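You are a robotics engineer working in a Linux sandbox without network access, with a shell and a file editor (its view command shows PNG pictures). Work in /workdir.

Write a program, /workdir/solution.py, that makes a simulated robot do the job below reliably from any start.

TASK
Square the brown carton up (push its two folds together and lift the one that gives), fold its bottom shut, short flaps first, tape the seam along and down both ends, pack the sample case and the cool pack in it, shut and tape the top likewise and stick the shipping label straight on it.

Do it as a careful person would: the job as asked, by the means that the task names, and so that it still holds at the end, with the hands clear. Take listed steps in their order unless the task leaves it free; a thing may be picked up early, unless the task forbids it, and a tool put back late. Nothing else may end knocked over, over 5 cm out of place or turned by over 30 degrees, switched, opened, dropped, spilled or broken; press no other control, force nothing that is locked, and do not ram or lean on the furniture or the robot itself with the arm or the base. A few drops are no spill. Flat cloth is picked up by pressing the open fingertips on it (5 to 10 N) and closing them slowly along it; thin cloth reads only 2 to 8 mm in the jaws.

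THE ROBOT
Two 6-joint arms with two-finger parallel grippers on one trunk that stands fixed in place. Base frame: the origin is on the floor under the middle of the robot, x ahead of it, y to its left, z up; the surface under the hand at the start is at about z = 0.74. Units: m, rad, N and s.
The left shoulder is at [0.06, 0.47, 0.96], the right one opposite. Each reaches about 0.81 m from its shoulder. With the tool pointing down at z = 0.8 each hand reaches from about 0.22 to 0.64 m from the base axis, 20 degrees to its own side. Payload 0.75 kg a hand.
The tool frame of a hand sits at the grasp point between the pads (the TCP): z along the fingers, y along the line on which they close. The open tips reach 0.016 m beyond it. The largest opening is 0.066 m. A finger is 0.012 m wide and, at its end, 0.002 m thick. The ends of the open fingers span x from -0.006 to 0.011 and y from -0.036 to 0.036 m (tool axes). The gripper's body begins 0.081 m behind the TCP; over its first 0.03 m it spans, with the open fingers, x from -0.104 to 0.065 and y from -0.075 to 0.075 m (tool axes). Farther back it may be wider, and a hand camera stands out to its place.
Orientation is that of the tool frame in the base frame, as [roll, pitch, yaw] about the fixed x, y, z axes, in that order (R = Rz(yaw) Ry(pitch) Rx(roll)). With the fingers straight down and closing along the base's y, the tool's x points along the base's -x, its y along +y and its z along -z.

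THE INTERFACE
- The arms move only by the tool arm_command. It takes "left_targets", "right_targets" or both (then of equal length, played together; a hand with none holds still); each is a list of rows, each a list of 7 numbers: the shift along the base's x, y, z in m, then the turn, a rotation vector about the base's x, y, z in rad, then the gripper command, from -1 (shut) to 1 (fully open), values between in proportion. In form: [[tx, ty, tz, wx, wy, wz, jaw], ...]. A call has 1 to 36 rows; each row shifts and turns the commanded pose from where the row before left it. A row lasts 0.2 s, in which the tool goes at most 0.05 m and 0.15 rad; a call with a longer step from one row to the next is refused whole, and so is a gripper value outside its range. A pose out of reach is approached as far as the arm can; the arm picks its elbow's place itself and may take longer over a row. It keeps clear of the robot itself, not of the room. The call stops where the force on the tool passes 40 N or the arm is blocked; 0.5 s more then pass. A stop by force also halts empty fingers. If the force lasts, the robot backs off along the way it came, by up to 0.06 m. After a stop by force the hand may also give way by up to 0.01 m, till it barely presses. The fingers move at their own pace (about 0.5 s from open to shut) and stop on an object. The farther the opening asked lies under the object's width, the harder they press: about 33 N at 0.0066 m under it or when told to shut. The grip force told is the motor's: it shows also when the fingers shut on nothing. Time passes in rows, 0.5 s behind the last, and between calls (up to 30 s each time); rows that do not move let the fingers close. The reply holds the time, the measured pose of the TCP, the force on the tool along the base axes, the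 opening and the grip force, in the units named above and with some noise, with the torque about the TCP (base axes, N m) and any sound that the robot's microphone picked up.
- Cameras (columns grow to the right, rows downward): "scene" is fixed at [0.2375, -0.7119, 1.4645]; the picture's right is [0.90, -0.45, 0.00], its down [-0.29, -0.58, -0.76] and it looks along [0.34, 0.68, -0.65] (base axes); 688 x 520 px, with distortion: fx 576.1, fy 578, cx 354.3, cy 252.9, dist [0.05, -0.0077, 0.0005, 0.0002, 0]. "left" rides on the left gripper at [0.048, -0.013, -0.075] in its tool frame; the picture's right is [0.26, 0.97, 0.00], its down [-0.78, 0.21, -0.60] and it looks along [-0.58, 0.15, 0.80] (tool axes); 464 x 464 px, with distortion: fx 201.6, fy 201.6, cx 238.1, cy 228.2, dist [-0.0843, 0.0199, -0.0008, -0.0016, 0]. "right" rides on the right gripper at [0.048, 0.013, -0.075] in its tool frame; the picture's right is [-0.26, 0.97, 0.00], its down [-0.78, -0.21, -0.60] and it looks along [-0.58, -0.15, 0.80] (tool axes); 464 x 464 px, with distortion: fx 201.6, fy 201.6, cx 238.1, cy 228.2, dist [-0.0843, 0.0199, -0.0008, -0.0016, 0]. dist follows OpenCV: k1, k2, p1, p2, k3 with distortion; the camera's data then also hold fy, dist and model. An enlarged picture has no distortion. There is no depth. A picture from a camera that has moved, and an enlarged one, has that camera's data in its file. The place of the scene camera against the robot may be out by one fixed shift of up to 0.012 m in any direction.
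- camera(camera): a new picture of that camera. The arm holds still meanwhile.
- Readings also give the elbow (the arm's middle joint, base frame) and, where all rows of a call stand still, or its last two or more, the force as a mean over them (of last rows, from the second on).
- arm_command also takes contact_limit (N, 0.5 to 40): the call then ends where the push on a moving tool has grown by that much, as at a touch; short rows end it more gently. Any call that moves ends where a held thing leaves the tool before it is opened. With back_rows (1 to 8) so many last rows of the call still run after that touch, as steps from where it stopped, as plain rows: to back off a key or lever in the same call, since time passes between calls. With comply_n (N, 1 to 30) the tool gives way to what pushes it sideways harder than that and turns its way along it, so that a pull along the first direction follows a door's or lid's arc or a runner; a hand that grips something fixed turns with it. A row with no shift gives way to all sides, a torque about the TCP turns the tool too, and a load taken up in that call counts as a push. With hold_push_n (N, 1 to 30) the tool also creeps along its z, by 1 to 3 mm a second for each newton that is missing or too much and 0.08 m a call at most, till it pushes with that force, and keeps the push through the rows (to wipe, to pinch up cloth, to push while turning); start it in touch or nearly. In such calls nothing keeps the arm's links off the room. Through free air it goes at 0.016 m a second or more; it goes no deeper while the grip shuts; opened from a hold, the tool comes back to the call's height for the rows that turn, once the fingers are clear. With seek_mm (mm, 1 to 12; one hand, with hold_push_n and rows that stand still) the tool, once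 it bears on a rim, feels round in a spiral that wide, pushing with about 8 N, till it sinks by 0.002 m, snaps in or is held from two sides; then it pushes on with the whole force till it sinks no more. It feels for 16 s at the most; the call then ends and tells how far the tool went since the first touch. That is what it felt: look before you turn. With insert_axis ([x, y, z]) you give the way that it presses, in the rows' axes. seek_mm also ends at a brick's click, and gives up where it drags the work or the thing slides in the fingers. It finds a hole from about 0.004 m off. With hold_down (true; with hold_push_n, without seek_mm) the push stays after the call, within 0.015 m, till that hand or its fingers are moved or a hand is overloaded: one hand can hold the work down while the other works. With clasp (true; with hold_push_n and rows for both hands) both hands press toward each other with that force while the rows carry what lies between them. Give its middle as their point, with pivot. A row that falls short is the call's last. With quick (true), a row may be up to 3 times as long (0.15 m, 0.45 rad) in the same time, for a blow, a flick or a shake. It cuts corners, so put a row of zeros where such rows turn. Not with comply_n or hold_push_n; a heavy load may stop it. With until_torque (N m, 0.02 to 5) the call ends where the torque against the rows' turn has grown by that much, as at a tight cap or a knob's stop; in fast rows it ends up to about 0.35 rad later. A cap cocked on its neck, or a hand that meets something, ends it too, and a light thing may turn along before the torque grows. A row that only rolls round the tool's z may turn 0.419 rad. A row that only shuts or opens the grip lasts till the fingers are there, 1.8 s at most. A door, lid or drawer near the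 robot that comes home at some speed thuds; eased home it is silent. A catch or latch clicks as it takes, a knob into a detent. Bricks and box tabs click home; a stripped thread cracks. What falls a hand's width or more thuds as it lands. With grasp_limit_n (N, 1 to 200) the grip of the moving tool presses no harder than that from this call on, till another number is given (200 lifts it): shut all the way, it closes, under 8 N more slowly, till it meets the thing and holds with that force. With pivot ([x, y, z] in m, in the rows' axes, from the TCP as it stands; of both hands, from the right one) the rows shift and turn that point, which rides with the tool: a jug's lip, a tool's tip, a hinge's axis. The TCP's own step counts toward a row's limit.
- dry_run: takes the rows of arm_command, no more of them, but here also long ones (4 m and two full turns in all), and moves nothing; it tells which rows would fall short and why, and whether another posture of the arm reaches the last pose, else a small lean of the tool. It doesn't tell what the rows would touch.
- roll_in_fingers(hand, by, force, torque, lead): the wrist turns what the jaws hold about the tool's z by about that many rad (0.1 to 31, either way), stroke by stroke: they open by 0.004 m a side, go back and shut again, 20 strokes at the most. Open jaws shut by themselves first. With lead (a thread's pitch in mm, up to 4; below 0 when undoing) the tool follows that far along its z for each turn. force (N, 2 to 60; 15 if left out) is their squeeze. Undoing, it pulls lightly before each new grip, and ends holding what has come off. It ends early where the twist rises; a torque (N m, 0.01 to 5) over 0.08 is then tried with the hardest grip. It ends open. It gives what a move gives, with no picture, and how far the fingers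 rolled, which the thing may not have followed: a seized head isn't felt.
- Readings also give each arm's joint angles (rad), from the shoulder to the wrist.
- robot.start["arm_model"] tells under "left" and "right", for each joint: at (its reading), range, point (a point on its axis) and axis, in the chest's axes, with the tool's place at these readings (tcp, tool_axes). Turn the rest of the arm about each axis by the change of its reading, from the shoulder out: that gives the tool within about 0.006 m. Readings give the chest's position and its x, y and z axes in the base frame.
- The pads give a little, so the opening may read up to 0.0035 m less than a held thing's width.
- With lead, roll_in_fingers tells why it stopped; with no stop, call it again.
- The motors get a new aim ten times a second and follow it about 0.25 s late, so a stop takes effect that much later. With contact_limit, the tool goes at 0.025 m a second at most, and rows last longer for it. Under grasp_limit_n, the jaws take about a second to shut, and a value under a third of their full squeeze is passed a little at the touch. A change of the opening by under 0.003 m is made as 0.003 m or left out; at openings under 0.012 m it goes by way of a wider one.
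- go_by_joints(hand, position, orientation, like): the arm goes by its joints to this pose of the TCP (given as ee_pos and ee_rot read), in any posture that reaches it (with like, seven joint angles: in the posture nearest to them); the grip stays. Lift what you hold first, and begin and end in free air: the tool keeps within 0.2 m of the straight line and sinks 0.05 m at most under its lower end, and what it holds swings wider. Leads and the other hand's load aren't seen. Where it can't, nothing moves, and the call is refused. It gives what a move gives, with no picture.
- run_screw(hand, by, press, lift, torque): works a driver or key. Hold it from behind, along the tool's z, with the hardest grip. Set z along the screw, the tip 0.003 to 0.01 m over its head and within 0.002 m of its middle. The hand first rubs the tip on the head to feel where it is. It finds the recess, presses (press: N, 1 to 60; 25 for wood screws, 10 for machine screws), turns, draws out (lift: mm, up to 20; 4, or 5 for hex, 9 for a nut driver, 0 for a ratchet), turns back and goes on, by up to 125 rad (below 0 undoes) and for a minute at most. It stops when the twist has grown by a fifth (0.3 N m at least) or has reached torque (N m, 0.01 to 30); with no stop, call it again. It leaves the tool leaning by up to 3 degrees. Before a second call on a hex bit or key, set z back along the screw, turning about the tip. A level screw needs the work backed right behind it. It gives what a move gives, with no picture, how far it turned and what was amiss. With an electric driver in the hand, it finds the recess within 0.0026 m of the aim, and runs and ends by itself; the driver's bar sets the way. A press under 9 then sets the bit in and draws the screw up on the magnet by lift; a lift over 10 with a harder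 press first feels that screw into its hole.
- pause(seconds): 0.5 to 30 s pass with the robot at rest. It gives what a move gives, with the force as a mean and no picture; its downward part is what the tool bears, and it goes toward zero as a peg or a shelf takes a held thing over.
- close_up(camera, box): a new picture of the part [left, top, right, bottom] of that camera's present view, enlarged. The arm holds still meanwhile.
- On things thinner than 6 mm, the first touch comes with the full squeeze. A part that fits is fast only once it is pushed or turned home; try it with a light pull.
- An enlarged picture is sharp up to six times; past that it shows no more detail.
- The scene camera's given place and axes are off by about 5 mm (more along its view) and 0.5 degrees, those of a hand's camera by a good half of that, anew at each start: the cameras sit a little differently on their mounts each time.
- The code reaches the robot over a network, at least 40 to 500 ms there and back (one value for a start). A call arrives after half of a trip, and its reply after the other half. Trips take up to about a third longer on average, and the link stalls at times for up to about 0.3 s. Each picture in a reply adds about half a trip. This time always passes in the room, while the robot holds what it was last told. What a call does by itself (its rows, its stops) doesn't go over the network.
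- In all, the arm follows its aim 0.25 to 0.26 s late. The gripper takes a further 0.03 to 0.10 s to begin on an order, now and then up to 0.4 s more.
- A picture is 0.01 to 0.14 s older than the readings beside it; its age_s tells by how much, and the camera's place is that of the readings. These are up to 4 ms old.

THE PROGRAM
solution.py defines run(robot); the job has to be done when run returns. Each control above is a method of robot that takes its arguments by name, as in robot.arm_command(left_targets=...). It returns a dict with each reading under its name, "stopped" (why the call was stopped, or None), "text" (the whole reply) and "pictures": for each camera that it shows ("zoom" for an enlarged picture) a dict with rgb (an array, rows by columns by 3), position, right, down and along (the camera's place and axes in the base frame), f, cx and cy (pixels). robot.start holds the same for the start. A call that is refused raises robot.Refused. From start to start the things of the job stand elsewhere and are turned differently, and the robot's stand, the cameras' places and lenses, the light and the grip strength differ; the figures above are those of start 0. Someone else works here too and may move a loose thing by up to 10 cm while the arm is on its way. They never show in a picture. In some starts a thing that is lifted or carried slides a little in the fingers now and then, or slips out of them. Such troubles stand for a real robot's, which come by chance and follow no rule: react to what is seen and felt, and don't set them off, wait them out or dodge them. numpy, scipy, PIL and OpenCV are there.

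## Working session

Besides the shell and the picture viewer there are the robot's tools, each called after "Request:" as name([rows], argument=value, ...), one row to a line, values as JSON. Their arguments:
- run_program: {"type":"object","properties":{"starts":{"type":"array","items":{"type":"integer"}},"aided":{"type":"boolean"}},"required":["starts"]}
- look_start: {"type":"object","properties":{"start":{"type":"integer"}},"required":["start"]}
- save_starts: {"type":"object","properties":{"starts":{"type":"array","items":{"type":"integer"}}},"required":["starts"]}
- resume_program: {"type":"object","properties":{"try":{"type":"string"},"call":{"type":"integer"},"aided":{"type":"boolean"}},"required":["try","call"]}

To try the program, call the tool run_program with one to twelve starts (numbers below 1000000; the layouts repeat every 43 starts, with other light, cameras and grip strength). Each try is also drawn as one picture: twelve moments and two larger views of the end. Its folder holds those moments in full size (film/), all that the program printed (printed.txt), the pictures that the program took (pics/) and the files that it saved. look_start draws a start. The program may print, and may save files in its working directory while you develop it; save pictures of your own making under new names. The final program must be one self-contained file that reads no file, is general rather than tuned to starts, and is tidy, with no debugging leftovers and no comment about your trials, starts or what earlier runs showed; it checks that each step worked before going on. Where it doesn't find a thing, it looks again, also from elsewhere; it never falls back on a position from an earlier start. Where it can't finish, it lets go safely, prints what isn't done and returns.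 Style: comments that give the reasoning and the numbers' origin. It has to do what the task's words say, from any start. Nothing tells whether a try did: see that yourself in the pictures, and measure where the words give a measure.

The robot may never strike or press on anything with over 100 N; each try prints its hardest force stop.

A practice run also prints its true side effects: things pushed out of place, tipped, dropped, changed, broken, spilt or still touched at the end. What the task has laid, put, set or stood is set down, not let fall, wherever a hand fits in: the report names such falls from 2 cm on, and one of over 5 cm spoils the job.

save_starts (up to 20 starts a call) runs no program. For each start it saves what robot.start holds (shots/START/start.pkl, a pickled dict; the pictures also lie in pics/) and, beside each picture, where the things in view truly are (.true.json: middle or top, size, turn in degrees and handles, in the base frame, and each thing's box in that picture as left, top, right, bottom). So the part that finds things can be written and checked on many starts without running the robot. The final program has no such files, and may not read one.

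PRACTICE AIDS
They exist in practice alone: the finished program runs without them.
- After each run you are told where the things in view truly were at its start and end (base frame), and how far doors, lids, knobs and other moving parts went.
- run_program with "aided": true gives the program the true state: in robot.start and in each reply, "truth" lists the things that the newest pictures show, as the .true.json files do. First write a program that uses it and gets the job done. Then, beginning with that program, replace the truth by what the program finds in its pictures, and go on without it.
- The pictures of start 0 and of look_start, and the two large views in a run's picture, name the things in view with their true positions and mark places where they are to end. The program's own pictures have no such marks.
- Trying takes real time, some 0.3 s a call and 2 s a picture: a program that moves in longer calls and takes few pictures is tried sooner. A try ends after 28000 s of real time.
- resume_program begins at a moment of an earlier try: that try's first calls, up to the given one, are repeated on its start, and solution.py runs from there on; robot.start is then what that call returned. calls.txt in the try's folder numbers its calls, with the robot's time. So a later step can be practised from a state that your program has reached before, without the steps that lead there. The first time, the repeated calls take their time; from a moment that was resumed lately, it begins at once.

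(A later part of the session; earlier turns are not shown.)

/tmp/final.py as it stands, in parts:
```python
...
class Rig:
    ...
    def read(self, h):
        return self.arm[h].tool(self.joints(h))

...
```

Request:
run_program(starts=[3157,3169], aided=true)

```text
start 3157: the program ran to its end; ended at 925 s after 635 calls; force stops 0; side effects: none; picture: runs/120_start3157/film.png
truly, at the start (base frame, m): brown carton middle [0.407, -0.139, 0.742], turned -70.0 degrees; sample case middle [0.487, 0.165, 0.771], turned -81.0 degrees; brown carton inside top [0.365, -0.154, 0.816], turned -70.0 degrees; cool pack middle [0.384, 0.149, 0.761], turned -81.0 degrees; shipping label middle [0.644, 0.074, 0.815], turned -78.0 degrees; brown carton back wall middle [0.457, -0.275, 0.751], turned to 178.0 degrees (shut 90.0, open 0.0); cold goods tray middle [0.435, 0.157, 0.748], turned -81.0 degrees; brown carton back bottom flap middle [0.375, -0.305, 0.751], turned to 0.0 degrees (shut 90.0, open 0.0); brown carton back top flap middle [0.539, -0.244, 0.751], turned to 0.0 degrees (shut 90.0, open 0.0); brown carton front bottom flap middle [0.325, -0.169, 0.742], turned to 0.0 degrees (shut 90.0, open 0.0); brown carton left wall middle [0.396, -0.108, 0.748], turned to 2.0 degrees (shut 90.0, open 0.0); brown carton left bottom flap middle [0.317, -0.137, 0.748], turned to 0.0 degrees (shut 90.0, open 0.0); brown carton front top flap middle [0.489, -0.108, 0.742], turned to 0.0 degrees (shut 90.0, open 0.0); brown carton left top flap middle [0.474, -0.079, 0.748], turned to 0.0 degrees (shut 90.0, open 0.0); red tape gun middle [0.5, -0.484, 0.769], turned 22.0 degrees; label feeder middle [0.669, 0.079, 0.777], turned -78.0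 degrees
truly, at the end (base frame, m): brown carton middle [0.4, -0.179, 0.864], turned 8.0 degrees; sample case middle [0.487, 0.165, 0.771], turned -81.0 degrees; brown carton inside top [0.389, -0.106, 0.909], turned 8.0 degrees; cool pack middle [0.384, 0.149, 0.761], turned -81.0 degrees; shipping label middle [0.644, 0.074, 0.815], turned -78.0 degrees; red tape gun middle [0.515, -0.506, 0.769], turned 12.0 degrees; brown carton back bottom flap middle [0.389, -0.06, 0.937], turned to 53.0 degrees (shut 90.0, open 0.0); brown carton back wall middle [0.385, -0.031, 0.864], turned to 92.7 degrees (shut 90.0, open 0.0); brown carton left bottom flap middle [0.324, -0.117, 0.908], turned to 94.9 degrees (shut 90.0, open 0.0); cold goods tray middle [0.435, 0.157, 0.748], turned -81.0 degrees; brown carton right bottom flap middle [0.462, -0.093, 0.91], turned to 91.6 degrees (shut 90.0, open 0.0); brown carton back top flap middle [0.385, -0.032, 0.776], turned to 0.6 degrees (shut 90.0, open 0.0); brown carton left wall middle [0.287, -0.121, 0.864], turned to 87.3 degrees (shut 90.0, open 0.0); brown carton front bottom flap middle [0.396, -0.15, 0.937], turned to 53.0 degrees (shut 90.0, open 0.0); brown carton right wall middle [0.498, -0.089, 0.864], turned to 87.3 degrees (shut 90.0, open 0.0); brown carton front top flap middle [0.4, -0.178, 0.776], turned to 0.9 degrees (shut 90.0, open 0.0)
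truly, parts that move: brown carton back wall turns from 90 (shut) to 0 (open) degrees: 178 at the start, 45 to 178 on the way, 92.7 at the end; brown carton back bottom flap turns from 90 (shut) to 0 (open) degrees: 0 at the start, 0 to 90.5 on the way, 53 at the end; brown carton back top flap turns from 90 (shut) to 0 (open) degrees: 0 at the start, -0.4 to 0.7 on the way, 0.6 at the end; brown carton front bottom flap turns from 90 (shut) to 0 (open) degrees: 0 at the start, -2 to 90.6 on the way, 53 at the end; brown carton left wall turns from 90 (shut) to 0 (open) degrees: 2 at the start, 2 to 135 on the way, 87.3 at the end; brown carton left bottom flap turns from 90 (shut) to 0 (open) degrees: 0 at the start, 0 to 156.5 on the way, 94.9 at the end; brown carton front top flap turns from 90 (shut) to 0 (open) degrees: 0 at the start, -0.1 to 1.6 on the way, 0.9 at the end; brown carton left top flap turns from 90 (shut) to 0 (open) degrees: 0 at the start, 0 to 0 on the way, 0 at the end

start 3169: the program ran to its end; ended at 1015 s after 641 calls; force stops 0; side effects: none; picture: runs/120_start3169/film.png
truly, at the start (base frame, m): brown carton middle [0.418, -0.065, 0.742], turned -62.0 degrees; sample case middle [0.382, 0.33, 0.771], turned 25.0 degrees; brown carton inside top [0.379, -0.086, 0.816], turned -62.0 degrees; cool pack middle [0.426, 0.236, 0.761], turned 25.0 degrees; shipping label middle [0.606, 0.227, 0.815], turned -68.0 degrees; cold goods tray middle [0.404, 0.283, 0.748], turned 25.0 degrees; brown carton left bottom flap middle [0.329, -0.076, 0.748], turned to 0.0 degrees (shut 90.0, open 0.0); brown carton front bottom flap middle [0.341, -0.107, 0.742], turned to 0.0 degrees (shut 90.0, open 0.0);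 brown carton left wall middle [0.403, -0.036, 0.748], turned to 2.0 degrees (shut 90.0, open 0.0); label feeder middle [0.63, 0.237, 0.777], turned -68.0 degrees; brown carton back bottom flap middle [0.41, -0.234, 0.751], turned to 0.0 degrees (shut 90.0, open 0.0); brown carton left top flap middle [0.476, 0.004, 0.748], turned to 0.0 degrees (shut 90.0, open 0.0); brown carton back wall middle [0.487, -0.192, 0.751], turned to 178.0 degrees (shut 90.0, open 0.0); brown carton front top flap middle [0.495, -0.023, 0.742], turned to 0.0 degrees (shut 90.0, open 0.0); brown carton back top flap middle [0.564, -0.151, 0.751], turned to 0.0 degrees (shut 90.0, open 0.0)
truly, at the end (base frame, m): brown carton middle [0.372, -0.168, 0.864], turned -9.0 degrees; sample case middle [0.382, 0.33, 0.771], turned 25.0 degrees; cool pack middle [0.426, 0.236, 0.761], turned 25.0 degrees; shipping label middle [0.606, 0.227, 0.815], turned -68.0 degrees; red tape gun middle [0.457, -0.386, 0.769], turned -2.0 degrees; brown carton front top flap middle [0.372, -0.168, 0.776], turned to -0.2 degrees (shut 90.0, open 0.0); brown carton back bottom flap middle [0.397, -0.051, 0.937], turned to 53.0 degrees (shut 90.0, open 0.0); brown carton back wall middle [0.401, -0.022, 0.864], turned to 92.6 degrees (shut 90.0, open 0.0); brown carton left bottom flap middle [0.317, -0.085, 0.91], turned to 91.9 degrees (shut 90.0, open 0.0); brown carton front bottom flap middle [0.377, -0.138, 0.937], turned to 52.9 degrees (shut 90.0, open 0.0); brown carton left wall middle [0.281, -0.078, 0.864], turned to 87.4 degrees (shut 90.0, open 0.0); brown carton right bottom flap middle [0.456, -0.104, 0.909], turned to 92.5 degrees (shut 90.0, open 0.0); cold goods tray middle [0.404, 0.283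, 0.748], turned 25.0 degrees; brown carton back top flap middle [0.401, -0.022, 0.776], turned to 1.1 degrees (shut 90.0, open 0.0); brown carton left top flap middle [0.281, -0.078, 0.78], turned to 0.0 degrees (shut 90.0, open 0.0); label feeder middle [0.63, 0.237, 0.777], turned -68.0 degrees
truly, parts that move: brown carton left bottom flap turns from 90 (shut) to 0 (open) degrees: 0 at the start, 0 to 151.8 on the way, 91.9 at the end; brown carton front bottom flap turns from 90 (shut) to 0 (open) degrees: 0 at the start, -2 to 90.4 on the way, 52.9 at the end; brown carton left wall turns from 90 (shut) to 0 (open) degrees: 2 at the start, 2 to 135 on the way, 87.4 at the end; brown carton back bottom flap turns from 90 (shut) to 0 (open) degrees: 0 at the start, 0 to 90.4 on the way, 53 at the end; brown carton left top flap turns from 90 (shut) to 0 (open) degrees: 0 at the start, 0 to 0 on the way, 0 at the end; brown carton back wall turns from 90 (shut) to 0 (open) degrees: 178 at the start, 45 to 178 on the way, 92.6 at the end; brown carton front top flap turns from 90 (shut) to 0 (open) degrees: 0 at the start, -0.5 to 1 on the way, -0.2 at the end; brown carton back top flap turns from 90 (shut) to 0 (open) degrees: 0 at the start, -0.1 to 1.1 on the way, 1.1 at the end
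```

```bash
cd /workdir && for d in runs/120*; do echo "--- $d"; sed -n '/^== 5/,$p' $d/log.txt | grep -E "^##|Could|STOP|CRASH|TROUBLE|heard" | cut -c1-150; done
```

```text
--- runs/120_start3157
## LIES [423 -390 789] yaw-180 tilt90 handle[94 1 -17] 229
## BACK [498 -485 769] yaw21 tilt0 handle[-80 -50 0] 327
  [347] heard: thud
## LIES [429 -429 767] yaw171 tilt176 handle[89 -32 -6] 362
## BACK [500 -485 769] yaw21 tilt0 handle[-81 -49 0] 442
## LIES [350 -266 769] yaw-155 tilt0 handle[77 56 0] 478
## BACK [509 -491 769] yaw18 tilt0 handle[-84 -45 0] 516
## LIES [445 -331 789] yaw-174 tilt90 handle[93 10 -17] 551
## BACK [515 -506 769] yaw12 tilt0 handle[-88 -36 0] 635
--- runs/120_start3169
  [222] heard: thud
## LIES [393 -399 767] yaw159 tilt176 handle[81 -49 -6] 237
## BACK [461 -389 769] yaw-3 tilt0 handle[-94 -13 0] 317
## LIES [349 -416 767] yaw160 tilt176 handle[82 -48 -6] 352
## BACK [461 -388 769] yaw-1 tilt0 handle[-93 -15 0] 432
## LIES [280 -314 769] yaw-108 tilt0 handle[13 94 0] 465
## BACK [461 -386 769] yaw-2 tilt0 handle[-94 -15 0] 517
## LIES [328 -518 767] yaw-165 tilt176 handle[95 7 -6] 553
## BACK [457 -386 769] yaw-2 tilt0 handle[-95 -14 0] 641
```

```bash
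cd /workdir
cat src/*.py > /tmp/final.py; python3 dev/unused.py; cp /tmp/final.py solution.py; cp solution.py dev/final_v2.py; python3 -c "import ast;ast.parse(open('solution.py').read())"; wc solution.py; awk '{print length}' solution.py | sort -n | tail -3; cat src/90_run.py; python3 -c "print([(s,s%43) for s in (3182,3185,3190,3193,3197,3201,3204,3208,3211,3215,3218,3222)])"
```

```text
unused run 2480
local unused share_needed x 787
145 2492
  2492  16798 132001 solution.py
141
142
145
def run(robot):
    cv2.setNumThreads(1)
    job, undone = Job(robot), []
    steps = job.steps()
    for k, (what, step) in enumerate(steps):
        if not job.attempt(what, step):
            undone.append(what)
            # The work can go on with the gun out of its place or the tape in doubt, as long as the hand is free.
            if step not in (job.return_gun, job.check_tape) or job.arm['right'].held:
                job.give_up()
                undone += [what for what, _ in steps[k + 1:]]
                break
    print('Not done: %s.' % '; '.join(undone) if undone else 'The carton is packed, taped and labelled.')
[(3182, 0), (3185, 3), (3190, 8), (3193, 11), (3197, 15), (3201, 19), (3204, 22), (3208, 26), (3211, 29), (3215, 33), (3218, 36), (3222, 40)]
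```

Request:
run_program(starts=[3182,3185,3190,3193,3197,3201,3204,3208,3211,3215,3218,3222])

```text
start 3182: the program ran to its end; ended at 1462 s after 961 calls; force stops 0; side effects: none; picture: runs/121_start3182/film.png
truly, at the start (base frame, m): brown carton middle [0.366, -0.053, 0.742], turned -80.0 degrees; sample case middle [0.467, 0.297, 0.771], turned -92.0 degrees; brown carton inside top [0.322, -0.061, 0.816], turned -80.0 degrees; cool pack middle [0.363, 0.3, 0.761], turned -92.0 degrees; shipping label middle [0.602, 0.208, 0.815], turned -74.0 degrees; brown carton left wall middle [0.361, -0.021, 0.748], turned to 2.0 degrees (shut 90.0, open 0.0); brown carton left bottom flap middle [0.278, -0.035, 0.748], turned to 0.0 degrees (shut 90.0, open 0.0); brown carton front bottom flap middle [0.28, -0.068, 0.742], turned to 0.0 degrees (shut 90.0, open 0.0); brown carton back wall middle [0.391, -0.196, 0.751], turned to 178.0 degrees (shut 90.0, open 0.0); brown carton back bottom flap middle [0.305, -0.211, 0.751], turned to 0.0 degrees (shut 90.0, open 0.0); brown carton left top flap middle [0.443, -0.006, 0.748], turned to 0.0 degrees (shut 90.0, open 0.0); brown carton front top flap middle [0.453, -0.038, 0.742], turned to 0.0 degrees (shut 90.0, open 0.0); brown carton back top flap middle [0.478, -0.181, 0.751], turned to 0.0 degrees (shut 90.0, open 0.0); cold goods tray middle [0.415, 0.299, 0.748], turned -92.0 degrees; label feeder middle [0.627, 0.216, 0.777], turned -74.0 degrees; red tape gun middle [0.463, -0.362, 0.769], turned 3.0 degrees
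truly, at the end (base frame, m): brown carton middle [0.384, -0.212, 0.792], turned 176.0 degrees; shipping label middle [0.39, -0.113, 0.845], turned -93.0 degrees; brown carton front top flap middle [0.387, -0.175, 0.843], turned to 90.1 degrees (shut 90.0, open 0.0); brown carton right top flap middle [0.317, -0.132, 0.839], turned to 90.0 degrees (shut 90.0, open 0.0); red tape gun middle [0.44, -0.345, 0.769], turned 16.0 degrees; brown carton left top flap middle [0.456, -0.144, 0.839], turned to 90.0 degrees (shut 90.0, open 0.0); brown carton back top flap middle [0.386, -0.1, 0.843], turned to 90.3 degrees (shut 90.0, open 0.0); brown carton right wall middle [0.28, -0.131, 0.792], turned to 87.9 degrees (shut 90.0, open 0.0); cold goods tray middle [0.415, 0.299, 0.748], turned -92.0 degrees; brown carton back wall middle [0.389, -0.064, 0.792], turned to 92.1 degrees (shut 90.0, open 0.0); brown carton left wall middle [0.493, -0.145, 0.792], turned to 87.9 degrees (shut 90.0, open 0.0); label feeder middle [0.627, 0.216, 0.777], turned -74.0 degrees
truly, parts that move: brown carton left wall turns from 90 (shut) to 0 (open) degrees: 2 at the start, 2 to 135 on the way, 87.9 at the end; brown carton left bottom flap turns from 90 (shut) to 0 (open) degrees: 0 at the start, 0 to 153.9 on the way, 89.7 at the end; brown carton front bottom flap turns from 90 (shut) to 0 (open) degrees: 0 at the start, -2.2 to 90.4 on the way, 90 at the end; brown carton back wall turns from 90 (shut) to 0 (open) degrees: 178 at the start, 45 to 178 on the way, 92.1 at the end; brown carton back bottom flap turns from 90 (shut) to 0 (open) degrees: 0 at the start, 0 to 90.5 on the way, 90 at the end; brown carton left top flap turns from 90 (shut) to 0 (open) degrees: 0 at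 the start, 0 to 144.2 on the way, 90 at the end; brown carton front top flap turns from 90 (shut) to 0 (open) degrees: 0 at the start, -69.2 to 90.4 on the way, 90.1 at the end; brown carton back top flap turns from 90 (shut) to 0 (open) degrees: 0 at the start, -76.6 to 90.4 on the way, 90.3 at the end
Could not pack the sample case: stopped in row 3 (left hand): the held thing left the tool; the commanded pose is now the measured one.
The carton is packed, taped and labelled.

start 3185: the program ran to its end; ended at 1306 s after 780 calls; force stops 0; side effects: none; picture: runs/121_start3185/film.png
truly, at the start (base frame, m): brown carton middle [0.416, -0.115, 0.742], turned -87.0 degrees; sample case middle [0.388, 0.117, 0.771], turned 177.0 degrees; brown carton inside top [0.371, -0.117, 0.816], turned -87.0 degrees; cool pack middle [0.394, 0.221, 0.761], turned 177.0 degrees; shipping label middle [0.615, 0.072, 0.815], turned -77.0 degrees; brown carton left wall middle [0.414, -0.082, 0.748], turned to 2.0 degrees (shut 90.0, open 0.0); brown carton left bottom flap middle [0.33, -0.087, 0.748], turned to 0.0 degrees (shut 90.0, open 0.0); brown carton front bottom flap middle [0.328, -0.12, 0.742], turned to 0.0 degrees (shut 90.0, open 0.0); brown carton left top flap middle [0.497, -0.077, 0.748], turned to 0.0 degrees (shut 90.0, open 0.0); brown carton back wall middle [0.424, -0.259, 0.751], turned to 178.0 degrees (shut 90.0, open 0.0); brown carton front top flap middle [0.503, -0.109, 0.742], turned to 0.0 degrees (shut 90.0, open 0.0); brown carton back bottom flap middle [0.337, -0.264, 0.751], turned to 0.0 degrees (shut 90.0, open 0.0); brown carton back top flap middle [0.512, -0.254, 0.751], turned to 0.0 degrees (shut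 90.0, open 0.0); cold goods tray middle [0.391, 0.169, 0.748], turned 177.0 degrees; label feeder middle [0.64, 0.078, 0.777], turned -77.0 degrees; red tape gun middle [0.441, -0.492, 0.769], turned 16.0 degrees
truly, at the end (base frame, m): brown carton middle [0.385, -0.209, 0.792], turned 177.0 degrees; shipping label middle [0.388, -0.108, 0.845], turned -94.0 degrees; brown carton front top flap middle [0.387, -0.172, 0.843], turned to 90.1 degrees (shut 90.0, open 0.0); brown carton right top flap middle [0.316, -0.129, 0.839], turned to 89.9 degrees (shut 90.0, open 0.0); cold goods tray middle [0.391, 0.169, 0.748], turned 177.0 degrees; brown carton left top flap middle [0.456, -0.14, 0.839], turned to 89.9 degrees (shut 90.0, open 0.0); red tape gun middle [0.425, -0.488, 0.769], turned 25.0 degrees; brown carton back top flap middle [0.385, -0.097, 0.843], turned to 90.3 degrees (shut 90.0, open 0.0); brown carton right wall middle [0.279, -0.129, 0.792], turned to 87.7 degrees (shut 90.0, open 0.0); brown carton back wall middle [0.387, -0.06, 0.792], turned to 92.3 degrees (shut 90.0, open 0.0); brown carton left wall middle [0.493, -0.14, 0.792], turned to 87.7 degrees (shut 90.0, open 0.0); label feeder middle [0.64, 0.078, 0.777], turned -77.0 degrees
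truly, parts that move: brown carton left wall turns from 90 (shut) to 0 (open) degrees: 2 at the start, 2 to 135 on the way, 87.7 at the end; brown carton left bottom flap turns from 90 (shut) to 0 (open) degrees: 0 at the start, 0 to 153.3 on the way, 89.7 at the end; brown carton front bottom flap turns from 90 (shut) to 0 (open) degrees: 0 at the start, -1.8 to 90.4 on the way, 90.1 at the end; brown carton left top flap turns from 90 (shut) to 0 (open) degrees: 0 at the start, 0 to 145.4 on the way, 89.9 at the end; brown carton back wall turns from 90 (shut) to 0 (open) degrees: 178 at the start, 45 to 178 on the way, 92.3 at the end; brown carton front top flap turns from 90 (shut) to 0 (open) degrees: 0 at the start, -69.9 to 90.4 on the way, 90.1 at the end; brown carton back bottom flap turns from 90 (shut) to 0 (open) degrees: 0 at the start, 0 to 90.5 on the way, 90 at the end; brown carton back top flap turns from 90 (shut) to 0 (open) degrees: 0 at the start, -80.9 to 90.4 on the way, 90.3 at the end
The carton is packed, taped and labelled.

start 3190: the program ran to its end; ended at 1262 s after 821 calls; force stops 0; side effects: none; picture: runs/121_start3190/film.png
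truly, at the start (base frame, m): sample case middle [0.52, 0.172, 0.771], turned -94.0 degrees; brown carton inside top [0.437, -0.038, 0.816], turned -115.0 degrees; cool pack middle [0.416, 0.18, 0.761], turned -94.0 degrees; shipping label middle [0.661, 0.171, 0.815], turned -76.0 degrees; brown carton back bottom flap middle [0.337, -0.151, 0.751], turned to 0.0 degrees (shut 90.0, open 0.0); cold goods tray middle [0.468, 0.176, 0.748], turned -94.0 degrees; brown carton back wall middle [0.416, -0.188, 0.751], turned to 178.0 degrees (shut 90.0, open 0.0); brown carton front bottom flap middle [0.398, -0.02, 0.742], turned to 0.0 degrees (shut 90.0, open 0.0); brown carton left bottom flap middle [0.416, 0.008, 0.748], turned to 0.0 degrees (shut 90.0, open 0.0); brown carton left wall middle [0.492, -0.027, 0.748], turned to 2.0 degrees (shut 90.0, open 0.0); brown carton back top flap middle [0.495, -0.225, 0.751], turned to 0.0 degrees (shut 90.0, open 0.0); brown carton front top flap middle [0.557, -0.094, 0.742], turned to 0.0 degrees (shut 90.0, open 0.0); brown carton left top flap middle [0.567, -0.063, 0.748], turned to 0.0 degrees (shut 90.0, open 0.0); label feeder middle [0.686, 0.177, 0.777], turned -76.0 degrees; red tape gun middle [0.494, -0.428, 0.769], turned 21.0 degrees
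truly, at the end (base frame, m): brown carton middle [0.391, -0.205, 0.792], turned 176.0 degrees; shipping label middle [0.393, -0.11, 0.845], turned -94.0 degrees; brown carton front top flap middle [0.394, -0.168, 0.843], turned to 90.2 degrees (shut 90.0, open 0.0); brown carton right top flap middle [0.324, -0.125, 0.839], turned to 90.0 degrees (shut 90.0, open 0.0); brown carton left top flap middle [0.463, -0.137, 0.839], turned to 90.0 degrees (shut 90.0, open 0.0); brown carton back top flap middle [0.393, -0.093, 0.843], turned to 90.3 degrees (shut 90.0, open 0.0); brown carton right wall middle [0.287, -0.123, 0.792], turned to 87.9 degrees (shut 90.0, open 0.0); red tape gun middle [0.48, -0.427, 0.769], turned 24.0 degrees; cold goods tray middle [0.468, 0.176, 0.748], turned -94.0 degrees; brown carton back wall middle [0.396, -0.056, 0.792], turned to 92.1 degrees (shut 90.0, open 0.0); brown carton left wall middle [0.5, -0.138, 0.792], turned to 87.9 degrees (shut 90.0, open 0.0)
truly, parts that move: brown carton back bottom flap turns from 90 (shut) to 0 (open) degrees: 0 at the start, 0 to 90.5 on the way, 90 at the end; brown carton back wall turns from 90 (shut) to 0 (open) degrees: 178 at the start, 45 to 178 on the way, 92.1 at the end; brown carton front bottom flap turns from 90 (shut) to 0 (open) degrees: 0 at the start, -2.1 to 90.5 on the way, 90 at the end; brown carton left bottom flap turns from 90 (shut) to 0 (open) degrees: 0 at the start, 0 to 151.4 on the way, 89.7 at the end; brown carton left wall turns from 90 (shut) to 0 (open) degrees: 2 at the start, 2 to 135 on the way, 87.9 at the end; brown carton back top flap turns from 90 (shut) to 0 (open) degrees: 0 at the start, -73.6 to 90.4 on the way, 90.3 at the end; brown carton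 front top flap turns from 90 (shut) to 0 (open) degrees: 0 at the start, -69.5 to 90.5 on the way, 90.2 at the end; brown carton left top flap turns from 90 (shut) to 0 (open) degrees: 0 at the start, 0 to 146.5 on the way, 90 at the end
Could not turn it bottom up: the carton has not come along.
The carton is packed, taped and labelled.

start 3193: the program ran to its end; ended at 1171 s after 857 calls; force stops 0; side effects: none; picture: runs/121_start3193/film.png
truly, at the start (base frame, m): brown carton middle [0.41, 0.013, 0.742], turned -97.0 degrees; sample case middle [0.365, 0.249, 0.771], turned 95.0 degrees; brown carton inside top [0.366, 0.018, 0.816], turned -97.0 degrees; cool pack middle [0.469, 0.258, 0.761], turned 95.0 degrees; shipping label middle [0.603, 0.242, 0.815], turned -86.0 degrees; brown carton back bottom flap middle [0.306, -0.121, 0.751], turned to 0.0 degrees (shut 90.0, open 0.0); brown carton back wall middle [0.393, -0.131, 0.751], turned to 178.0 degrees (shut 90.0, open 0.0); brown carton front bottom flap middle [0.323, 0.023, 0.742], turned to 0.0 degrees (shut 90.0, open 0.0); brown carton back top flap middle [0.48, -0.142, 0.751], turned to 0.0 degrees (shut 90.0, open 0.0); brown carton left bottom flap middle [0.331, 0.055, 0.748], turned to 0.0 degrees (shut 90.0, open 0.0); brown carton left wall middle [0.414, 0.045, 0.748], turned to 2.0 degrees (shut 90.0, open 0.0); brown carton front top flap middle [0.497, 0.002, 0.742], turned to 0.0 degrees (shut 90.0, open 0.0); brown carton left top flap middle [0.497, 0.035, 0.748], turned to 0.0 degrees (shut 90.0, open 0.0); cold goods tray middle [0.417, 0.254, 0.748], turned 95.0 degrees; label feeder middle [0.629, 0.244, 0.777], turned -86.0 degrees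; red tape gun middle [0.472, -0.353, 0.769], turned -13.0 degrees
truly, at the end (base frame, m): brown carton middle [0.385, -0.212, 0.792], turned 176.0 degrees; shipping label middle [0.386, -0.116, 0.845], turned -94.0 degrees; brown carton front top flap middle [0.387, -0.175, 0.843], turned to 90.2 degrees (shut 90.0, open 0.0); brown carton right top flap middle [0.318, -0.132, 0.839], turned to 90.0 degrees (shut 90.0, open 0.0); red tape gun middle [0.455, -0.344, 0.769], turned -9.0 degrees; brown carton left top flap middle [0.457, -0.144, 0.839], turned to 90.0 degrees (shut 90.0, open 0.0); cold goods tray middle [0.417, 0.254, 0.748], turned 95.0 degrees; brown carton back top flap middle [0.387, -0.1, 0.843], turned to 90.3 degrees (shut 90.0, open 0.0); brown carton right wall middle [0.281, -0.13, 0.792], turned to 87.9 degrees (shut 90.0, open 0.0); brown carton back wall middle [0.39, -0.063, 0.792], turned to 92.1 degrees (shut 90.0, open 0.0); brown carton left wall middle [0.494, -0.145, 0.792], turned to 87.9 degrees (shut 90.0, open 0.0); label feeder middle [0.629, 0.244, 0.777], turned -86.0 degrees
truly, parts that move: brown carton back bottom flap turns from 90 (shut) to 0 (open) degrees: 0 at the start, 0 to 90.5 on the way, 90 at the end; brown carton back wall turns from 90 (shut) to 0 (open) degrees: 178 at the start, 45.6 to 178 on the way, 92.1 at the end; brown carton front bottom flap turns from 90 (shut) to 0 (open) degrees: 0 at the start, -2.1 to 90.5 on the way, 90 at the end; brown carton back top flap turns from 90 (shut) to 0 (open) degrees: 0 at the start, -75.5 to 90.4 on the way, 90.3 at the end; brown carton left bottom flap turns from 90 (shut) to 0 (open) degrees: 0 at the start, 0 to 153.5 on the way, 89.7 at the end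; brown carton left wall turns from 90 (shut) to 0 (open) degrees: 2 at the start, 2 to 134.4 on the way, 87.9 at the end; brown carton front top flap turns from 90 (shut) to 0 (open) degrees: 0 at the start, -68.1 to 90.3 on the way, 90.2 at the end; brown carton left top flap turns from 90 (shut) to 0 (open) degrees: 0 at the start, 0 to 144.9 on the way, 90 at the end
The carton is packed, taped and labelled.

start 3197: the program ran to its end; ended at 1392 s after 819 calls; force stops 0; side effects: none; picture: runs/121_start3197/film.png
truly, at the start (base frame, m): brown carton middle [0.417, -0.128, 0.742], turned -90.0 degrees; sample case middle [0.375, 0.153, 0.771], turned -1.0 degrees; brown carton inside top [0.372, -0.128, 0.816], turned -90.0 degrees; cool pack middle [0.373, 0.049, 0.761], turned -1.0 degrees; shipping label middle [0.586, 0.09, 0.815], turned -90.0 degrees; cold goods tray middle [0.374, 0.101, 0.748], turned -1.0 degrees; brown carton left bottom flap middle [0.333, -0.095, 0.748], turned to 0.0 degrees (shut 90.0, open 0.0); brown carton front bottom flap middle [0.329, -0.128, 0.742], turned to 0.0 degrees (shut 90.0, open 0.0); brown carton left wall middle [0.417, -0.095, 0.748], turned to 2.0 degrees (shut 90.0, open 0.0); brown carton back bottom flap middle [0.329, -0.273, 0.751], turned to 0.0 degrees (shut 90.0, open 0.0); brown carton back wall middle [0.417, -0.273, 0.751], turned to 178.0 degrees (shut 90.0, open 0.0); brown carton left top flap middle [0.501, -0.095, 0.748], turned to 0.0 degrees (shut 90.0, open 0.0); label feeder middle [0.612, 0.09, 0.777], turned -90.0 degrees; brown carton front top flap middle [0.505, -0.128, 0.742], turned to 0.0 degrees (shut 90.0, open 0.0); brown carton back top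 flap middle [0.505, -0.273, 0.751], turned to 0.0 degrees (shut 90.0, open 0.0)
truly, at the end (base frame, m): brown carton middle [0.384, -0.208, 0.792], turned 175.0 degrees; shipping label middle [0.389, -0.111, 0.845], turned -96.0 degrees; brown carton front top flap middle [0.387, -0.171, 0.843], turned to 90.1 degrees (shut 90.0, open 0.0); brown carton right top flap middle [0.318, -0.126, 0.839], turned to 90.0 degrees (shut 90.0, open 0.0); cold goods tray middle [0.374, 0.101, 0.748], turned -1.0 degrees; brown carton left top flap middle [0.457, -0.141, 0.839], turned to 90.0 degrees (shut 90.0, open 0.0); brown carton back top flap middle [0.388, -0.096, 0.843], turned to 90.3 degrees (shut 90.0, open 0.0); brown carton right wall middle [0.281, -0.125, 0.792], turned to 87.5 degrees (shut 90.0, open 0.0); red tape gun middle [0.445, -0.493, 0.769], turned 4.0 degrees; brown carton back wall middle [0.391, -0.059, 0.792], turned to 92.4 degrees (shut 90.0, open 0.0); brown carton left wall middle [0.494, -0.142, 0.792], turned to 87.5 degrees (shut 90.0, open 0.0); label feeder middle [0.612, 0.09, 0.777], turned -90.0 degrees
truly, parts that move: brown carton left bottom flap turns from 90 (shut) to 0 (open) degrees: 0 at the start, 0 to 151.2 on the way, 89.7 at the end; brown carton front bottom flap turns from 90 (shut) to 0 (open) degrees: 0 at the start, -2.3 to 90.4 on the way, 90 at the end; brown carton left wall turns from 90 (shut) to 0 (open) degrees: 2 at the start, 2 to 134.8 on the way, 87.5 at the end; brown carton back bottom flap turns from 90 (shut) to 0 (open) degrees: 0 at the start, 0 to 90.4 on the way, 90 at the end; brown carton back wall turns from 90 (shut) to 0 (open) degrees: 178 at the start, 45.2 to 178 on the way, 92.4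 at the end; brown carton left top flap turns from 90 (shut) to 0 (open) degrees: 0 at the start, 0 to 143 on the way, 90 at the end; brown carton front top flap turns from 90 (shut) to 0 (open) degrees: 0 at the start, -64.8 to 90.4 on the way, 90.1 at the end; brown carton back top flap turns from 90 (shut) to 0 (open) degrees: 0 at the start, -72.8 to 90.4 on the way, 90.3 at the end
Could not pack the cool pack: stopped in row 1 (left hand): the held thing left the tool; the commanded pose is now the measured one.
The carton is packed, taped and labelled.

start 3201: the program ran to its end; ended at 1422 s after 759 calls; force stops 0; side effects: none; picture: runs/121_start3201/film.png
truly, at the start (base frame, m): brown carton middle [0.333, 0.041, 0.742], turned -102.0 degrees; sample case middle [0.341, 0.344, 0.771], turned 9.0 degrees; brown carton inside top [0.29, 0.05, 0.816], turned -102.0 degrees; cool pack middle [0.358, 0.242, 0.761], turned 9.0 degrees; shipping label middle [0.556, 0.227, 0.815], turned -105.0 degrees; cold goods tray middle [0.35, 0.293, 0.748], turned 9.0 degrees; label feeder middle [0.581, 0.22, 0.777], turned -105.0 degrees; brown carton left wall middle [0.34, 0.072, 0.748], turned to 2.0 degrees (shut 90.0, open 0.0); brown carton back wall middle [0.303, -0.101, 0.751], turned to 178.0 degrees (shut 90.0, open 0.0); brown carton left bottom flap middle [0.258, 0.09, 0.748], turned to 0.0 degrees (shut 90.0, open 0.0); brown carton front bottom flap middle [0.248, 0.059, 0.742], turned to 0.0 degrees (shut 90.0, open 0.0); brown carton back bottom flap middle [0.218, -0.083, 0.751], turned to 0.0 degrees (shut 90.0, open 0.0); brown carton left top flap middle [0.422, 0.055, 0.748], turned to 0.0 degrees (shut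 90.0, open 0.0); brown carton front top flap middle [0.419, 0.022, 0.742], turned to 0.0 degrees (shut 90.0, open 0.0); brown carton back top flap middle [0.389, -0.119, 0.751], turned to 0.0 degrees (shut 90.0, open 0.0); teal scrub top middle [0.734, 0.479, 0.781], its own corners (two of the hem, then the upper outer ends) [[0.62, 0.485, 0.742], [0.751, 0.504, 0.741], [0.634, 0.378, 0.746], [0.663, 0.548, 0.741]], the middle of its top edge [0.867, 0.452, 0.743], 13% lying open
truly, at the end (base frame, m): brown carton middle [0.381, -0.208, 0.792], turned 178.0 degrees; shipping label middle [0.382, -0.114, 0.845], turned -92.0 degrees; brown carton front top flap middle [0.382, -0.171, 0.843], turned to 90.1 degrees (shut 90.0, open 0.0); brown carton right top flap middle [0.313, -0.131, 0.839], turned to 90.0 degrees (shut 90.0, open 0.0); red tape gun middle [0.405, -0.439, 0.769], turned -21.0 degrees; brown carton left top flap middle [0.452, -0.137, 0.839], turned to 90.0 degrees (shut 90.0, open 0.0); cold goods tray middle [0.35, 0.293, 0.748], turned 9.0 degrees; brown carton back top flap middle [0.383, -0.097, 0.843], turned to 90.3 degrees (shut 90.0, open 0.0); brown carton right wall middle [0.276, -0.13, 0.792], turned to 89.5 degrees (shut 90.0, open 0.0); brown carton back wall middle [0.385, -0.06, 0.792], turned to 90.5 degrees (shut 90.0, open 0.0); brown carton left wall middle [0.489, -0.138, 0.792], turned to 89.5 degrees (shut 90.0, open 0.0); label feeder middle [0.581, 0.22, 0.777], turned -105.0 degrees
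truly, parts that move: brown carton left wall turns from 90 (shut) to 0 (open) degrees: 2 at the start, 2 to 135 on the way, 89.5 at the end; brown carton back wall turns from 90 (shut) to 0 (open) degrees: 178 at the start, 45 to 178 on the way, 90.5 at the end; brown carton left bottom flap turns from 90 (shut) to 0 (open) degrees: 0 at the start, 0 to 154.2 on the way, 89.7 at the end; brown carton front bottom flap turns from 90 (shut) to 0 (open) degrees: 0 at the start, -2 to 90.6 on the way, 90.1 at the end; brown carton back bottom flap turns from 90 (shut) to 0 (open) degrees: 0 at the start, 0 to 90.6 on the way, 90 at the end; brown carton left top flap turns from 90 (shut) to 0 (open) degrees: 0 at the start, 0 to 146.8 on the way, 90 at the end; brown carton front top flap turns from 90 (shut) to 0 (open) degrees: 0 at the start, -64.9 to 90.9 on the way, 90.1 at the end; brown carton back top flap turns from 90 (shut) to 0 (open) degrees: 0 at the start, -79.1 to 90.7 on the way, 90.3 at the end
The carton is packed, taped and labelled.

start 3204: the program ran to its end; ended at 1390 s after 755 calls; force stops 0; side effects: none; picture: runs/121_start3204/film.png
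truly, at the start (base frame, m): brown carton middle [0.343, -0.108, 0.742], turned -85.0 degrees; sample case middle [0.393, 0.147, 0.771], turned -96.0 degrees; brown carton inside top [0.298, -0.112, 0.816], turned -85.0 degrees; cool pack middle [0.29, 0.159, 0.761], turned -96.0 degrees; shipping label middle [0.565, 0.155, 0.815], turned -118.0 degrees; cold goods tray middle [0.341, 0.153, 0.748], turned -96.0 degrees; label feeder middle [0.588, 0.142, 0.777], turned -118.0 degrees; brown carton left bottom flap middle [0.256, -0.084, 0.748], turned to 0.0 degrees (shut 90.0, open 0.0); brown carton front bottom flap middle [0.255, -0.116, 0.742], turned to 0.0 degrees (shut 90.0, open 0.0); brown carton left wall middle [0.34, -0.076, 0.748], turned to 2.0 degrees (shut 90.0, open 0.0); brown carton back bottom flap middle [0.269, -0.261, 0.751], turned to 0.0 degrees (shut 90.0, open 0.0); brown carton left top flap middle [0.423, -0.068, 0.748], turned to 0.0 degrees (shut 90.0, open 0.0); brown carton back wall middle [0.356, -0.253, 0.751], turned to 178.0 degrees (shut 90.0, open 0.0); brown carton front top flap middle [0.43, -0.1, 0.742], turned to 0.0 degrees (shut 90.0, open 0.0); brown carton back top flap middle [0.443, -0.244, 0.751], turned to 0.0 degrees (shut 90.0, open 0.0)
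truly, at the end (base frame, m): brown carton middle [0.387, -0.211, 0.792], turned 177.0 degrees; shipping label middle [0.388, -0.119, 0.845], turned -93.0 degrees; brown carton front top flap middle [0.389, -0.174, 0.843], turned to 90.1 degrees (shut 90.0, open 0.0); brown carton right top flap middle [0.319, -0.132, 0.839], turned to 89.9 degrees (shut 90.0, open 0.0); cold goods tray middle [0.341, 0.153, 0.748], turned -96.0 degrees; red tape gun middle [0.411, -0.423, 0.769], turned -3.0 degrees; brown carton left top flap middle [0.459, -0.142, 0.839], turned to 89.9 degrees (shut 90.0, open 0.0); brown carton back top flap middle [0.389, -0.099, 0.843], turned to 90.2 degrees (shut 90.0, open 0.0); brown carton right wall middle [0.282, -0.131, 0.792], turned to 88.1 degrees (shut 90.0, open 0.0); brown carton back wall middle [0.391, -0.062, 0.792], turned to 91.9 degrees (shut 90.0, open 0.0); brown carton left wall middle [0.496, -0.142, 0.792], turned to 88.1 degrees (shut 90.0, open 0.0); label feeder middle [0.588, 0.142, 0.777], turned -118.0 degrees
truly, parts that move: brown carton left bottom flap turns from 90 (shut) to 0 (open) degrees: 0 at the start, 0 to 152.8 on the way, 89.7 at the end; brown carton front bottom flap turns from 90 (shut) to 0 (open) degrees: 0 at the start, -1.9 to 90.5 on the way, 90 at the end; brown carton left wall turns from 90 (shut) to 0 (open) degrees: 2 at the start, 2 to 135 on the way, 88.1 at the end; brown carton back bottom flap turns from 90 (shut) to 0 (open) degrees: 0 at the start, 0 to 90.5 on the way, 90 at the end; brown carton left top flap turns from 90 (shut) to 0 (open) degrees: 0 at the start, 0 to 148.2 on the way, 89.9 at the end; brown carton back wall turns from 90 (shut) to 0 (open) degrees: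 178 at the start, 45 to 178 on the way, 91.9 at the end; brown carton front top flap turns from 90 (shut) to 0 (open) degrees: 0 at the start, -70.6 to 90.4 on the way, 90.1 at the end; brown carton back top flap turns from 90 (shut) to 0 (open) degrees: 0 at the start, -71.8 to 90.4 on the way, 90.2 at the end
The carton is packed, taped and labelled.

start 3208: the program ran to its end; ended at 1171 s after 831 calls; force stops 0; side effects: none; picture: runs/121_start3208/film.png
truly, at the start (base frame, m): brown carton middle [0.4, -0.127, 0.742], turned -97.0 degrees; sample case middle [0.462, 0.11, 0.771], turned -89.0 degrees; brown carton inside top [0.356, -0.122, 0.816], turned -97.0 degrees; cool pack middle [0.358, 0.108, 0.761], turned -89.0 degrees; shipping label middle [0.599, 0.146, 0.815], turned -108.0 degrees; brown carton left bottom flap middle [0.322, -0.084, 0.748], turned to 0.0 degrees (shut 90.0, open 0.0); brown carton front bottom flap middle [0.314, -0.116, 0.742], turned to 0.0 degrees (shut 90.0, open 0.0); brown carton left wall middle [0.405, -0.095, 0.748], turned to 2.0 degrees (shut 90.0, open 0.0); brown carton back bottom flap middle [0.295, -0.26, 0.751], turned to 0.0 degrees (shut 90.0, open 0.0); cold goods tray middle [0.41, 0.109, 0.748], turned -89.0 degrees; brown carton back wall middle [0.382, -0.271, 0.751], turned to 178.0 degrees (shut 90.0, open 0.0); brown carton left top flap middle [0.488, -0.106, 0.748], turned to 0.0 degrees (shut 90.0, open 0.0); brown carton front top flap middle [0.487, -0.139, 0.742], turned to 0.0 degrees (shut 90.0, open 0.0); brown carton back top flap middle [0.468, -0.283, 0.751], turned to 0.0 degrees (shut 90.0, open 0.0); label feeder middle [0.623, 0.138, 0.777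], turned -108.0 degrees
truly, at the end (base frame, m): brown carton middle [0.382, -0.209, 0.792], turned 176.0 degrees; shipping label middle [0.383, -0.116, 0.845], turned -95.0 degrees; brown carton front top flap middle [0.384, -0.172, 0.843], turned to 90.2 degrees (shut 90.0, open 0.0); brown carton right top flap middle [0.315, -0.129, 0.839], turned to 89.9 degrees (shut 90.0, open 0.0); cold goods tray middle [0.41, 0.109, 0.748], turned -89.0 degrees; brown carton left top flap middle [0.454, -0.141, 0.839], turned to 90.0 degrees (shut 90.0, open 0.0); brown carton back top flap middle [0.385, -0.097, 0.843], turned to 90.3 degrees (shut 90.0, open 0.0); brown carton right wall middle [0.278, -0.128, 0.792], turned to 88.2 degrees (shut 90.0, open 0.0); red tape gun middle [0.414, -0.525, 0.769], turned 5.0 degrees; brown carton back wall middle [0.387, -0.061, 0.792], turned to 91.8 degrees (shut 90.0, open 0.0); brown carton left wall middle [0.491, -0.142, 0.792], turned to 88.2 degrees (shut 90.0, open 0.0); label feeder middle [0.623, 0.138, 0.777], turned -108.0 degrees
truly, parts that move: brown carton left bottom flap turns from 90 (shut) to 0 (open) degrees: 0 at the start, 0 to 154.6 on the way, 89.7 at the end; brown carton front bottom flap turns from 90 (shut) to 0 (open) degrees: 0 at the start, -2.3 to 90.5 on the way, 90 at the end; brown carton left wall turns from 90 (shut) to 0 (open) degrees: 2 at the start, 2 to 135 on the way, 88.2 at the end; brown carton back bottom flap turns from 90 (shut) to 0 (open) degrees: 0 at the start, 0 to 90.4 on the way, 90 at the end; brown carton back wall turns from 90 (shut) to 0 (open) degrees: 178 at the start, 45 to 178 on the way, 91.8 at the end; brown carton left top flap turns from 90 (shut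) to 0 (open) degrees: 0 at the start, 0 to 141.1 on the way, 90 at the end; brown carton front top flap turns from 90 (shut) to 0 (open) degrees: 0 at the start, -65.9 to 90.4 on the way, 90.2 at the end; brown carton back top flap turns from 90 (shut) to 0 (open) degrees: 0 at the start, -74.2 to 90.3 on the way, 90.3 at the end
Could not square the carton up: a fingertip has slid over its fold.
The carton is packed, taped and labelled.

start 3211: the program ran to its end; ended at 1183 s after 809 calls; force stops 0; side effects: none; picture: runs/121_start3211/film.png
truly, at the start (base frame, m): brown carton middle [0.406, -0.194, 0.742], turned -101.0 degrees; sample case middle [0.472, 0.071, 0.771], turned -85.0 degrees; brown carton inside top [0.362, -0.186, 0.816], turned -101.0 degrees; cool pack middle [0.368, 0.062, 0.761], turned -85.0 degrees; shipping label middle [0.606, 0.064, 0.815], turned -69.0 degrees; brown carton back wall middle [0.38, -0.337, 0.751], turned to 178.0 degrees (shut 90.0, open 0.0); brown carton back top flap middle [0.466, -0.353, 0.751], turned to 0.0 degrees (shut 90.0, open 0.0); brown carton back bottom flap middle [0.294, -0.321, 0.751], turned to 0.0 degrees (shut 90.0, open 0.0); cold goods tray middle [0.42, 0.066, 0.748], turned -85.0 degrees; brown carton left wall middle [0.412, -0.162, 0.748], turned to 2.0 degrees (shut 90.0, open 0.0); brown carton front top flap middle [0.492, -0.21, 0.742], turned to 0.0 degrees (shut 90.0, open 0.0); brown carton front bottom flap middle [0.32, -0.178, 0.742], turned to 0.0 degrees (shut 90.0, open 0.0); brown carton left top flap middle [0.494, -0.177, 0.748], turned to 0.0 degrees (shut 90.0, open 0.0); brown carton left bottom flap middle [0.33, -0.147, 0.748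], turned to 0.0 degrees (shut 90.0, open 0.0); red tape gun middle [0.445, -0.557, 0.769], turned 10.0 degrees; label feeder middle [0.631, 0.073, 0.777], turned -69.0 degrees
truly, at the end (base frame, m): brown carton middle [0.381, -0.217, 0.792], turned 176.0 degrees; shipping label middle [0.384, -0.117, 0.845], turned -93.0 degrees; brown carton front top flap middle [0.384, -0.18, 0.843], turned to 90.2 degrees (shut 90.0, open 0.0); brown carton right top flap middle [0.314, -0.137, 0.839], turned to 90.0 degrees (shut 90.0, open 0.0); brown carton left top flap middle [0.453, -0.149, 0.839], turned to 90.0 degrees (shut 90.0, open 0.0); brown carton back top flap middle [0.382, -0.105, 0.843], turned to 90.3 degrees (shut 90.0, open 0.0); brown carton right wall middle [0.277, -0.136, 0.792], turned to 87.3 degrees (shut 90.0, open 0.0); cold goods tray middle [0.42, 0.066, 0.748], turned -85.0 degrees; brown carton back wall middle [0.385, -0.069, 0.792], turned to 92.7 degrees (shut 90.0, open 0.0); red tape gun middle [0.43, -0.555, 0.769], turned 13.0 degrees; brown carton left wall middle [0.49, -0.15, 0.792], turned to 87.3 degrees (shut 90.0, open 0.0); label feeder middle [0.631, 0.073, 0.777], turned -68.0 degrees
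truly, parts that move: brown carton back wall turns from 90 (shut) to 0 (open) degrees: 178 at the start, 46 to 178 on the way, 92.7 at the end; brown carton back top flap turns from 90 (shut) to 0 (open) degrees: 0 at the start, -83.1 to 90.3 on the way, 90.3 at the end; brown carton back bottom flap turns from 90 (shut) to 0 (open) degrees: 0 at the start, 0 to 90.4 on the way, 90 at the end; brown carton left wall turns from 90 (shut) to 0 (open) degrees: 2 at the start, 2 to 134 on the way, 87.3 at the end; brown carton front top flap turns from 90 (shut) to 0 (open) degrees: 0 at the start, -63.2 to 90.3 on the way, 90.2 at the end; brown carton front bottom flap turns from 90 (shut) to 0 (open) degrees: 0 at the start, -2.1 to 90.4 on the way, 90 at the end; brown carton left top flap turns from 90 (shut) to 0 (open) degrees: 0 at the start, 0 to 147.5 on the way, 90 at the end; brown carton left bottom flap turns from 90 (shut) to 0 (open) degrees: 0 at the start, 0 to 153.9 on the way, 89.7 at the end
The carton is packed, taped and labelled.

start 3215: the program ran to its end; ended at 1109 s after 775 calls; force stops 0; side effects: none; picture: runs/121_start3215/film.png
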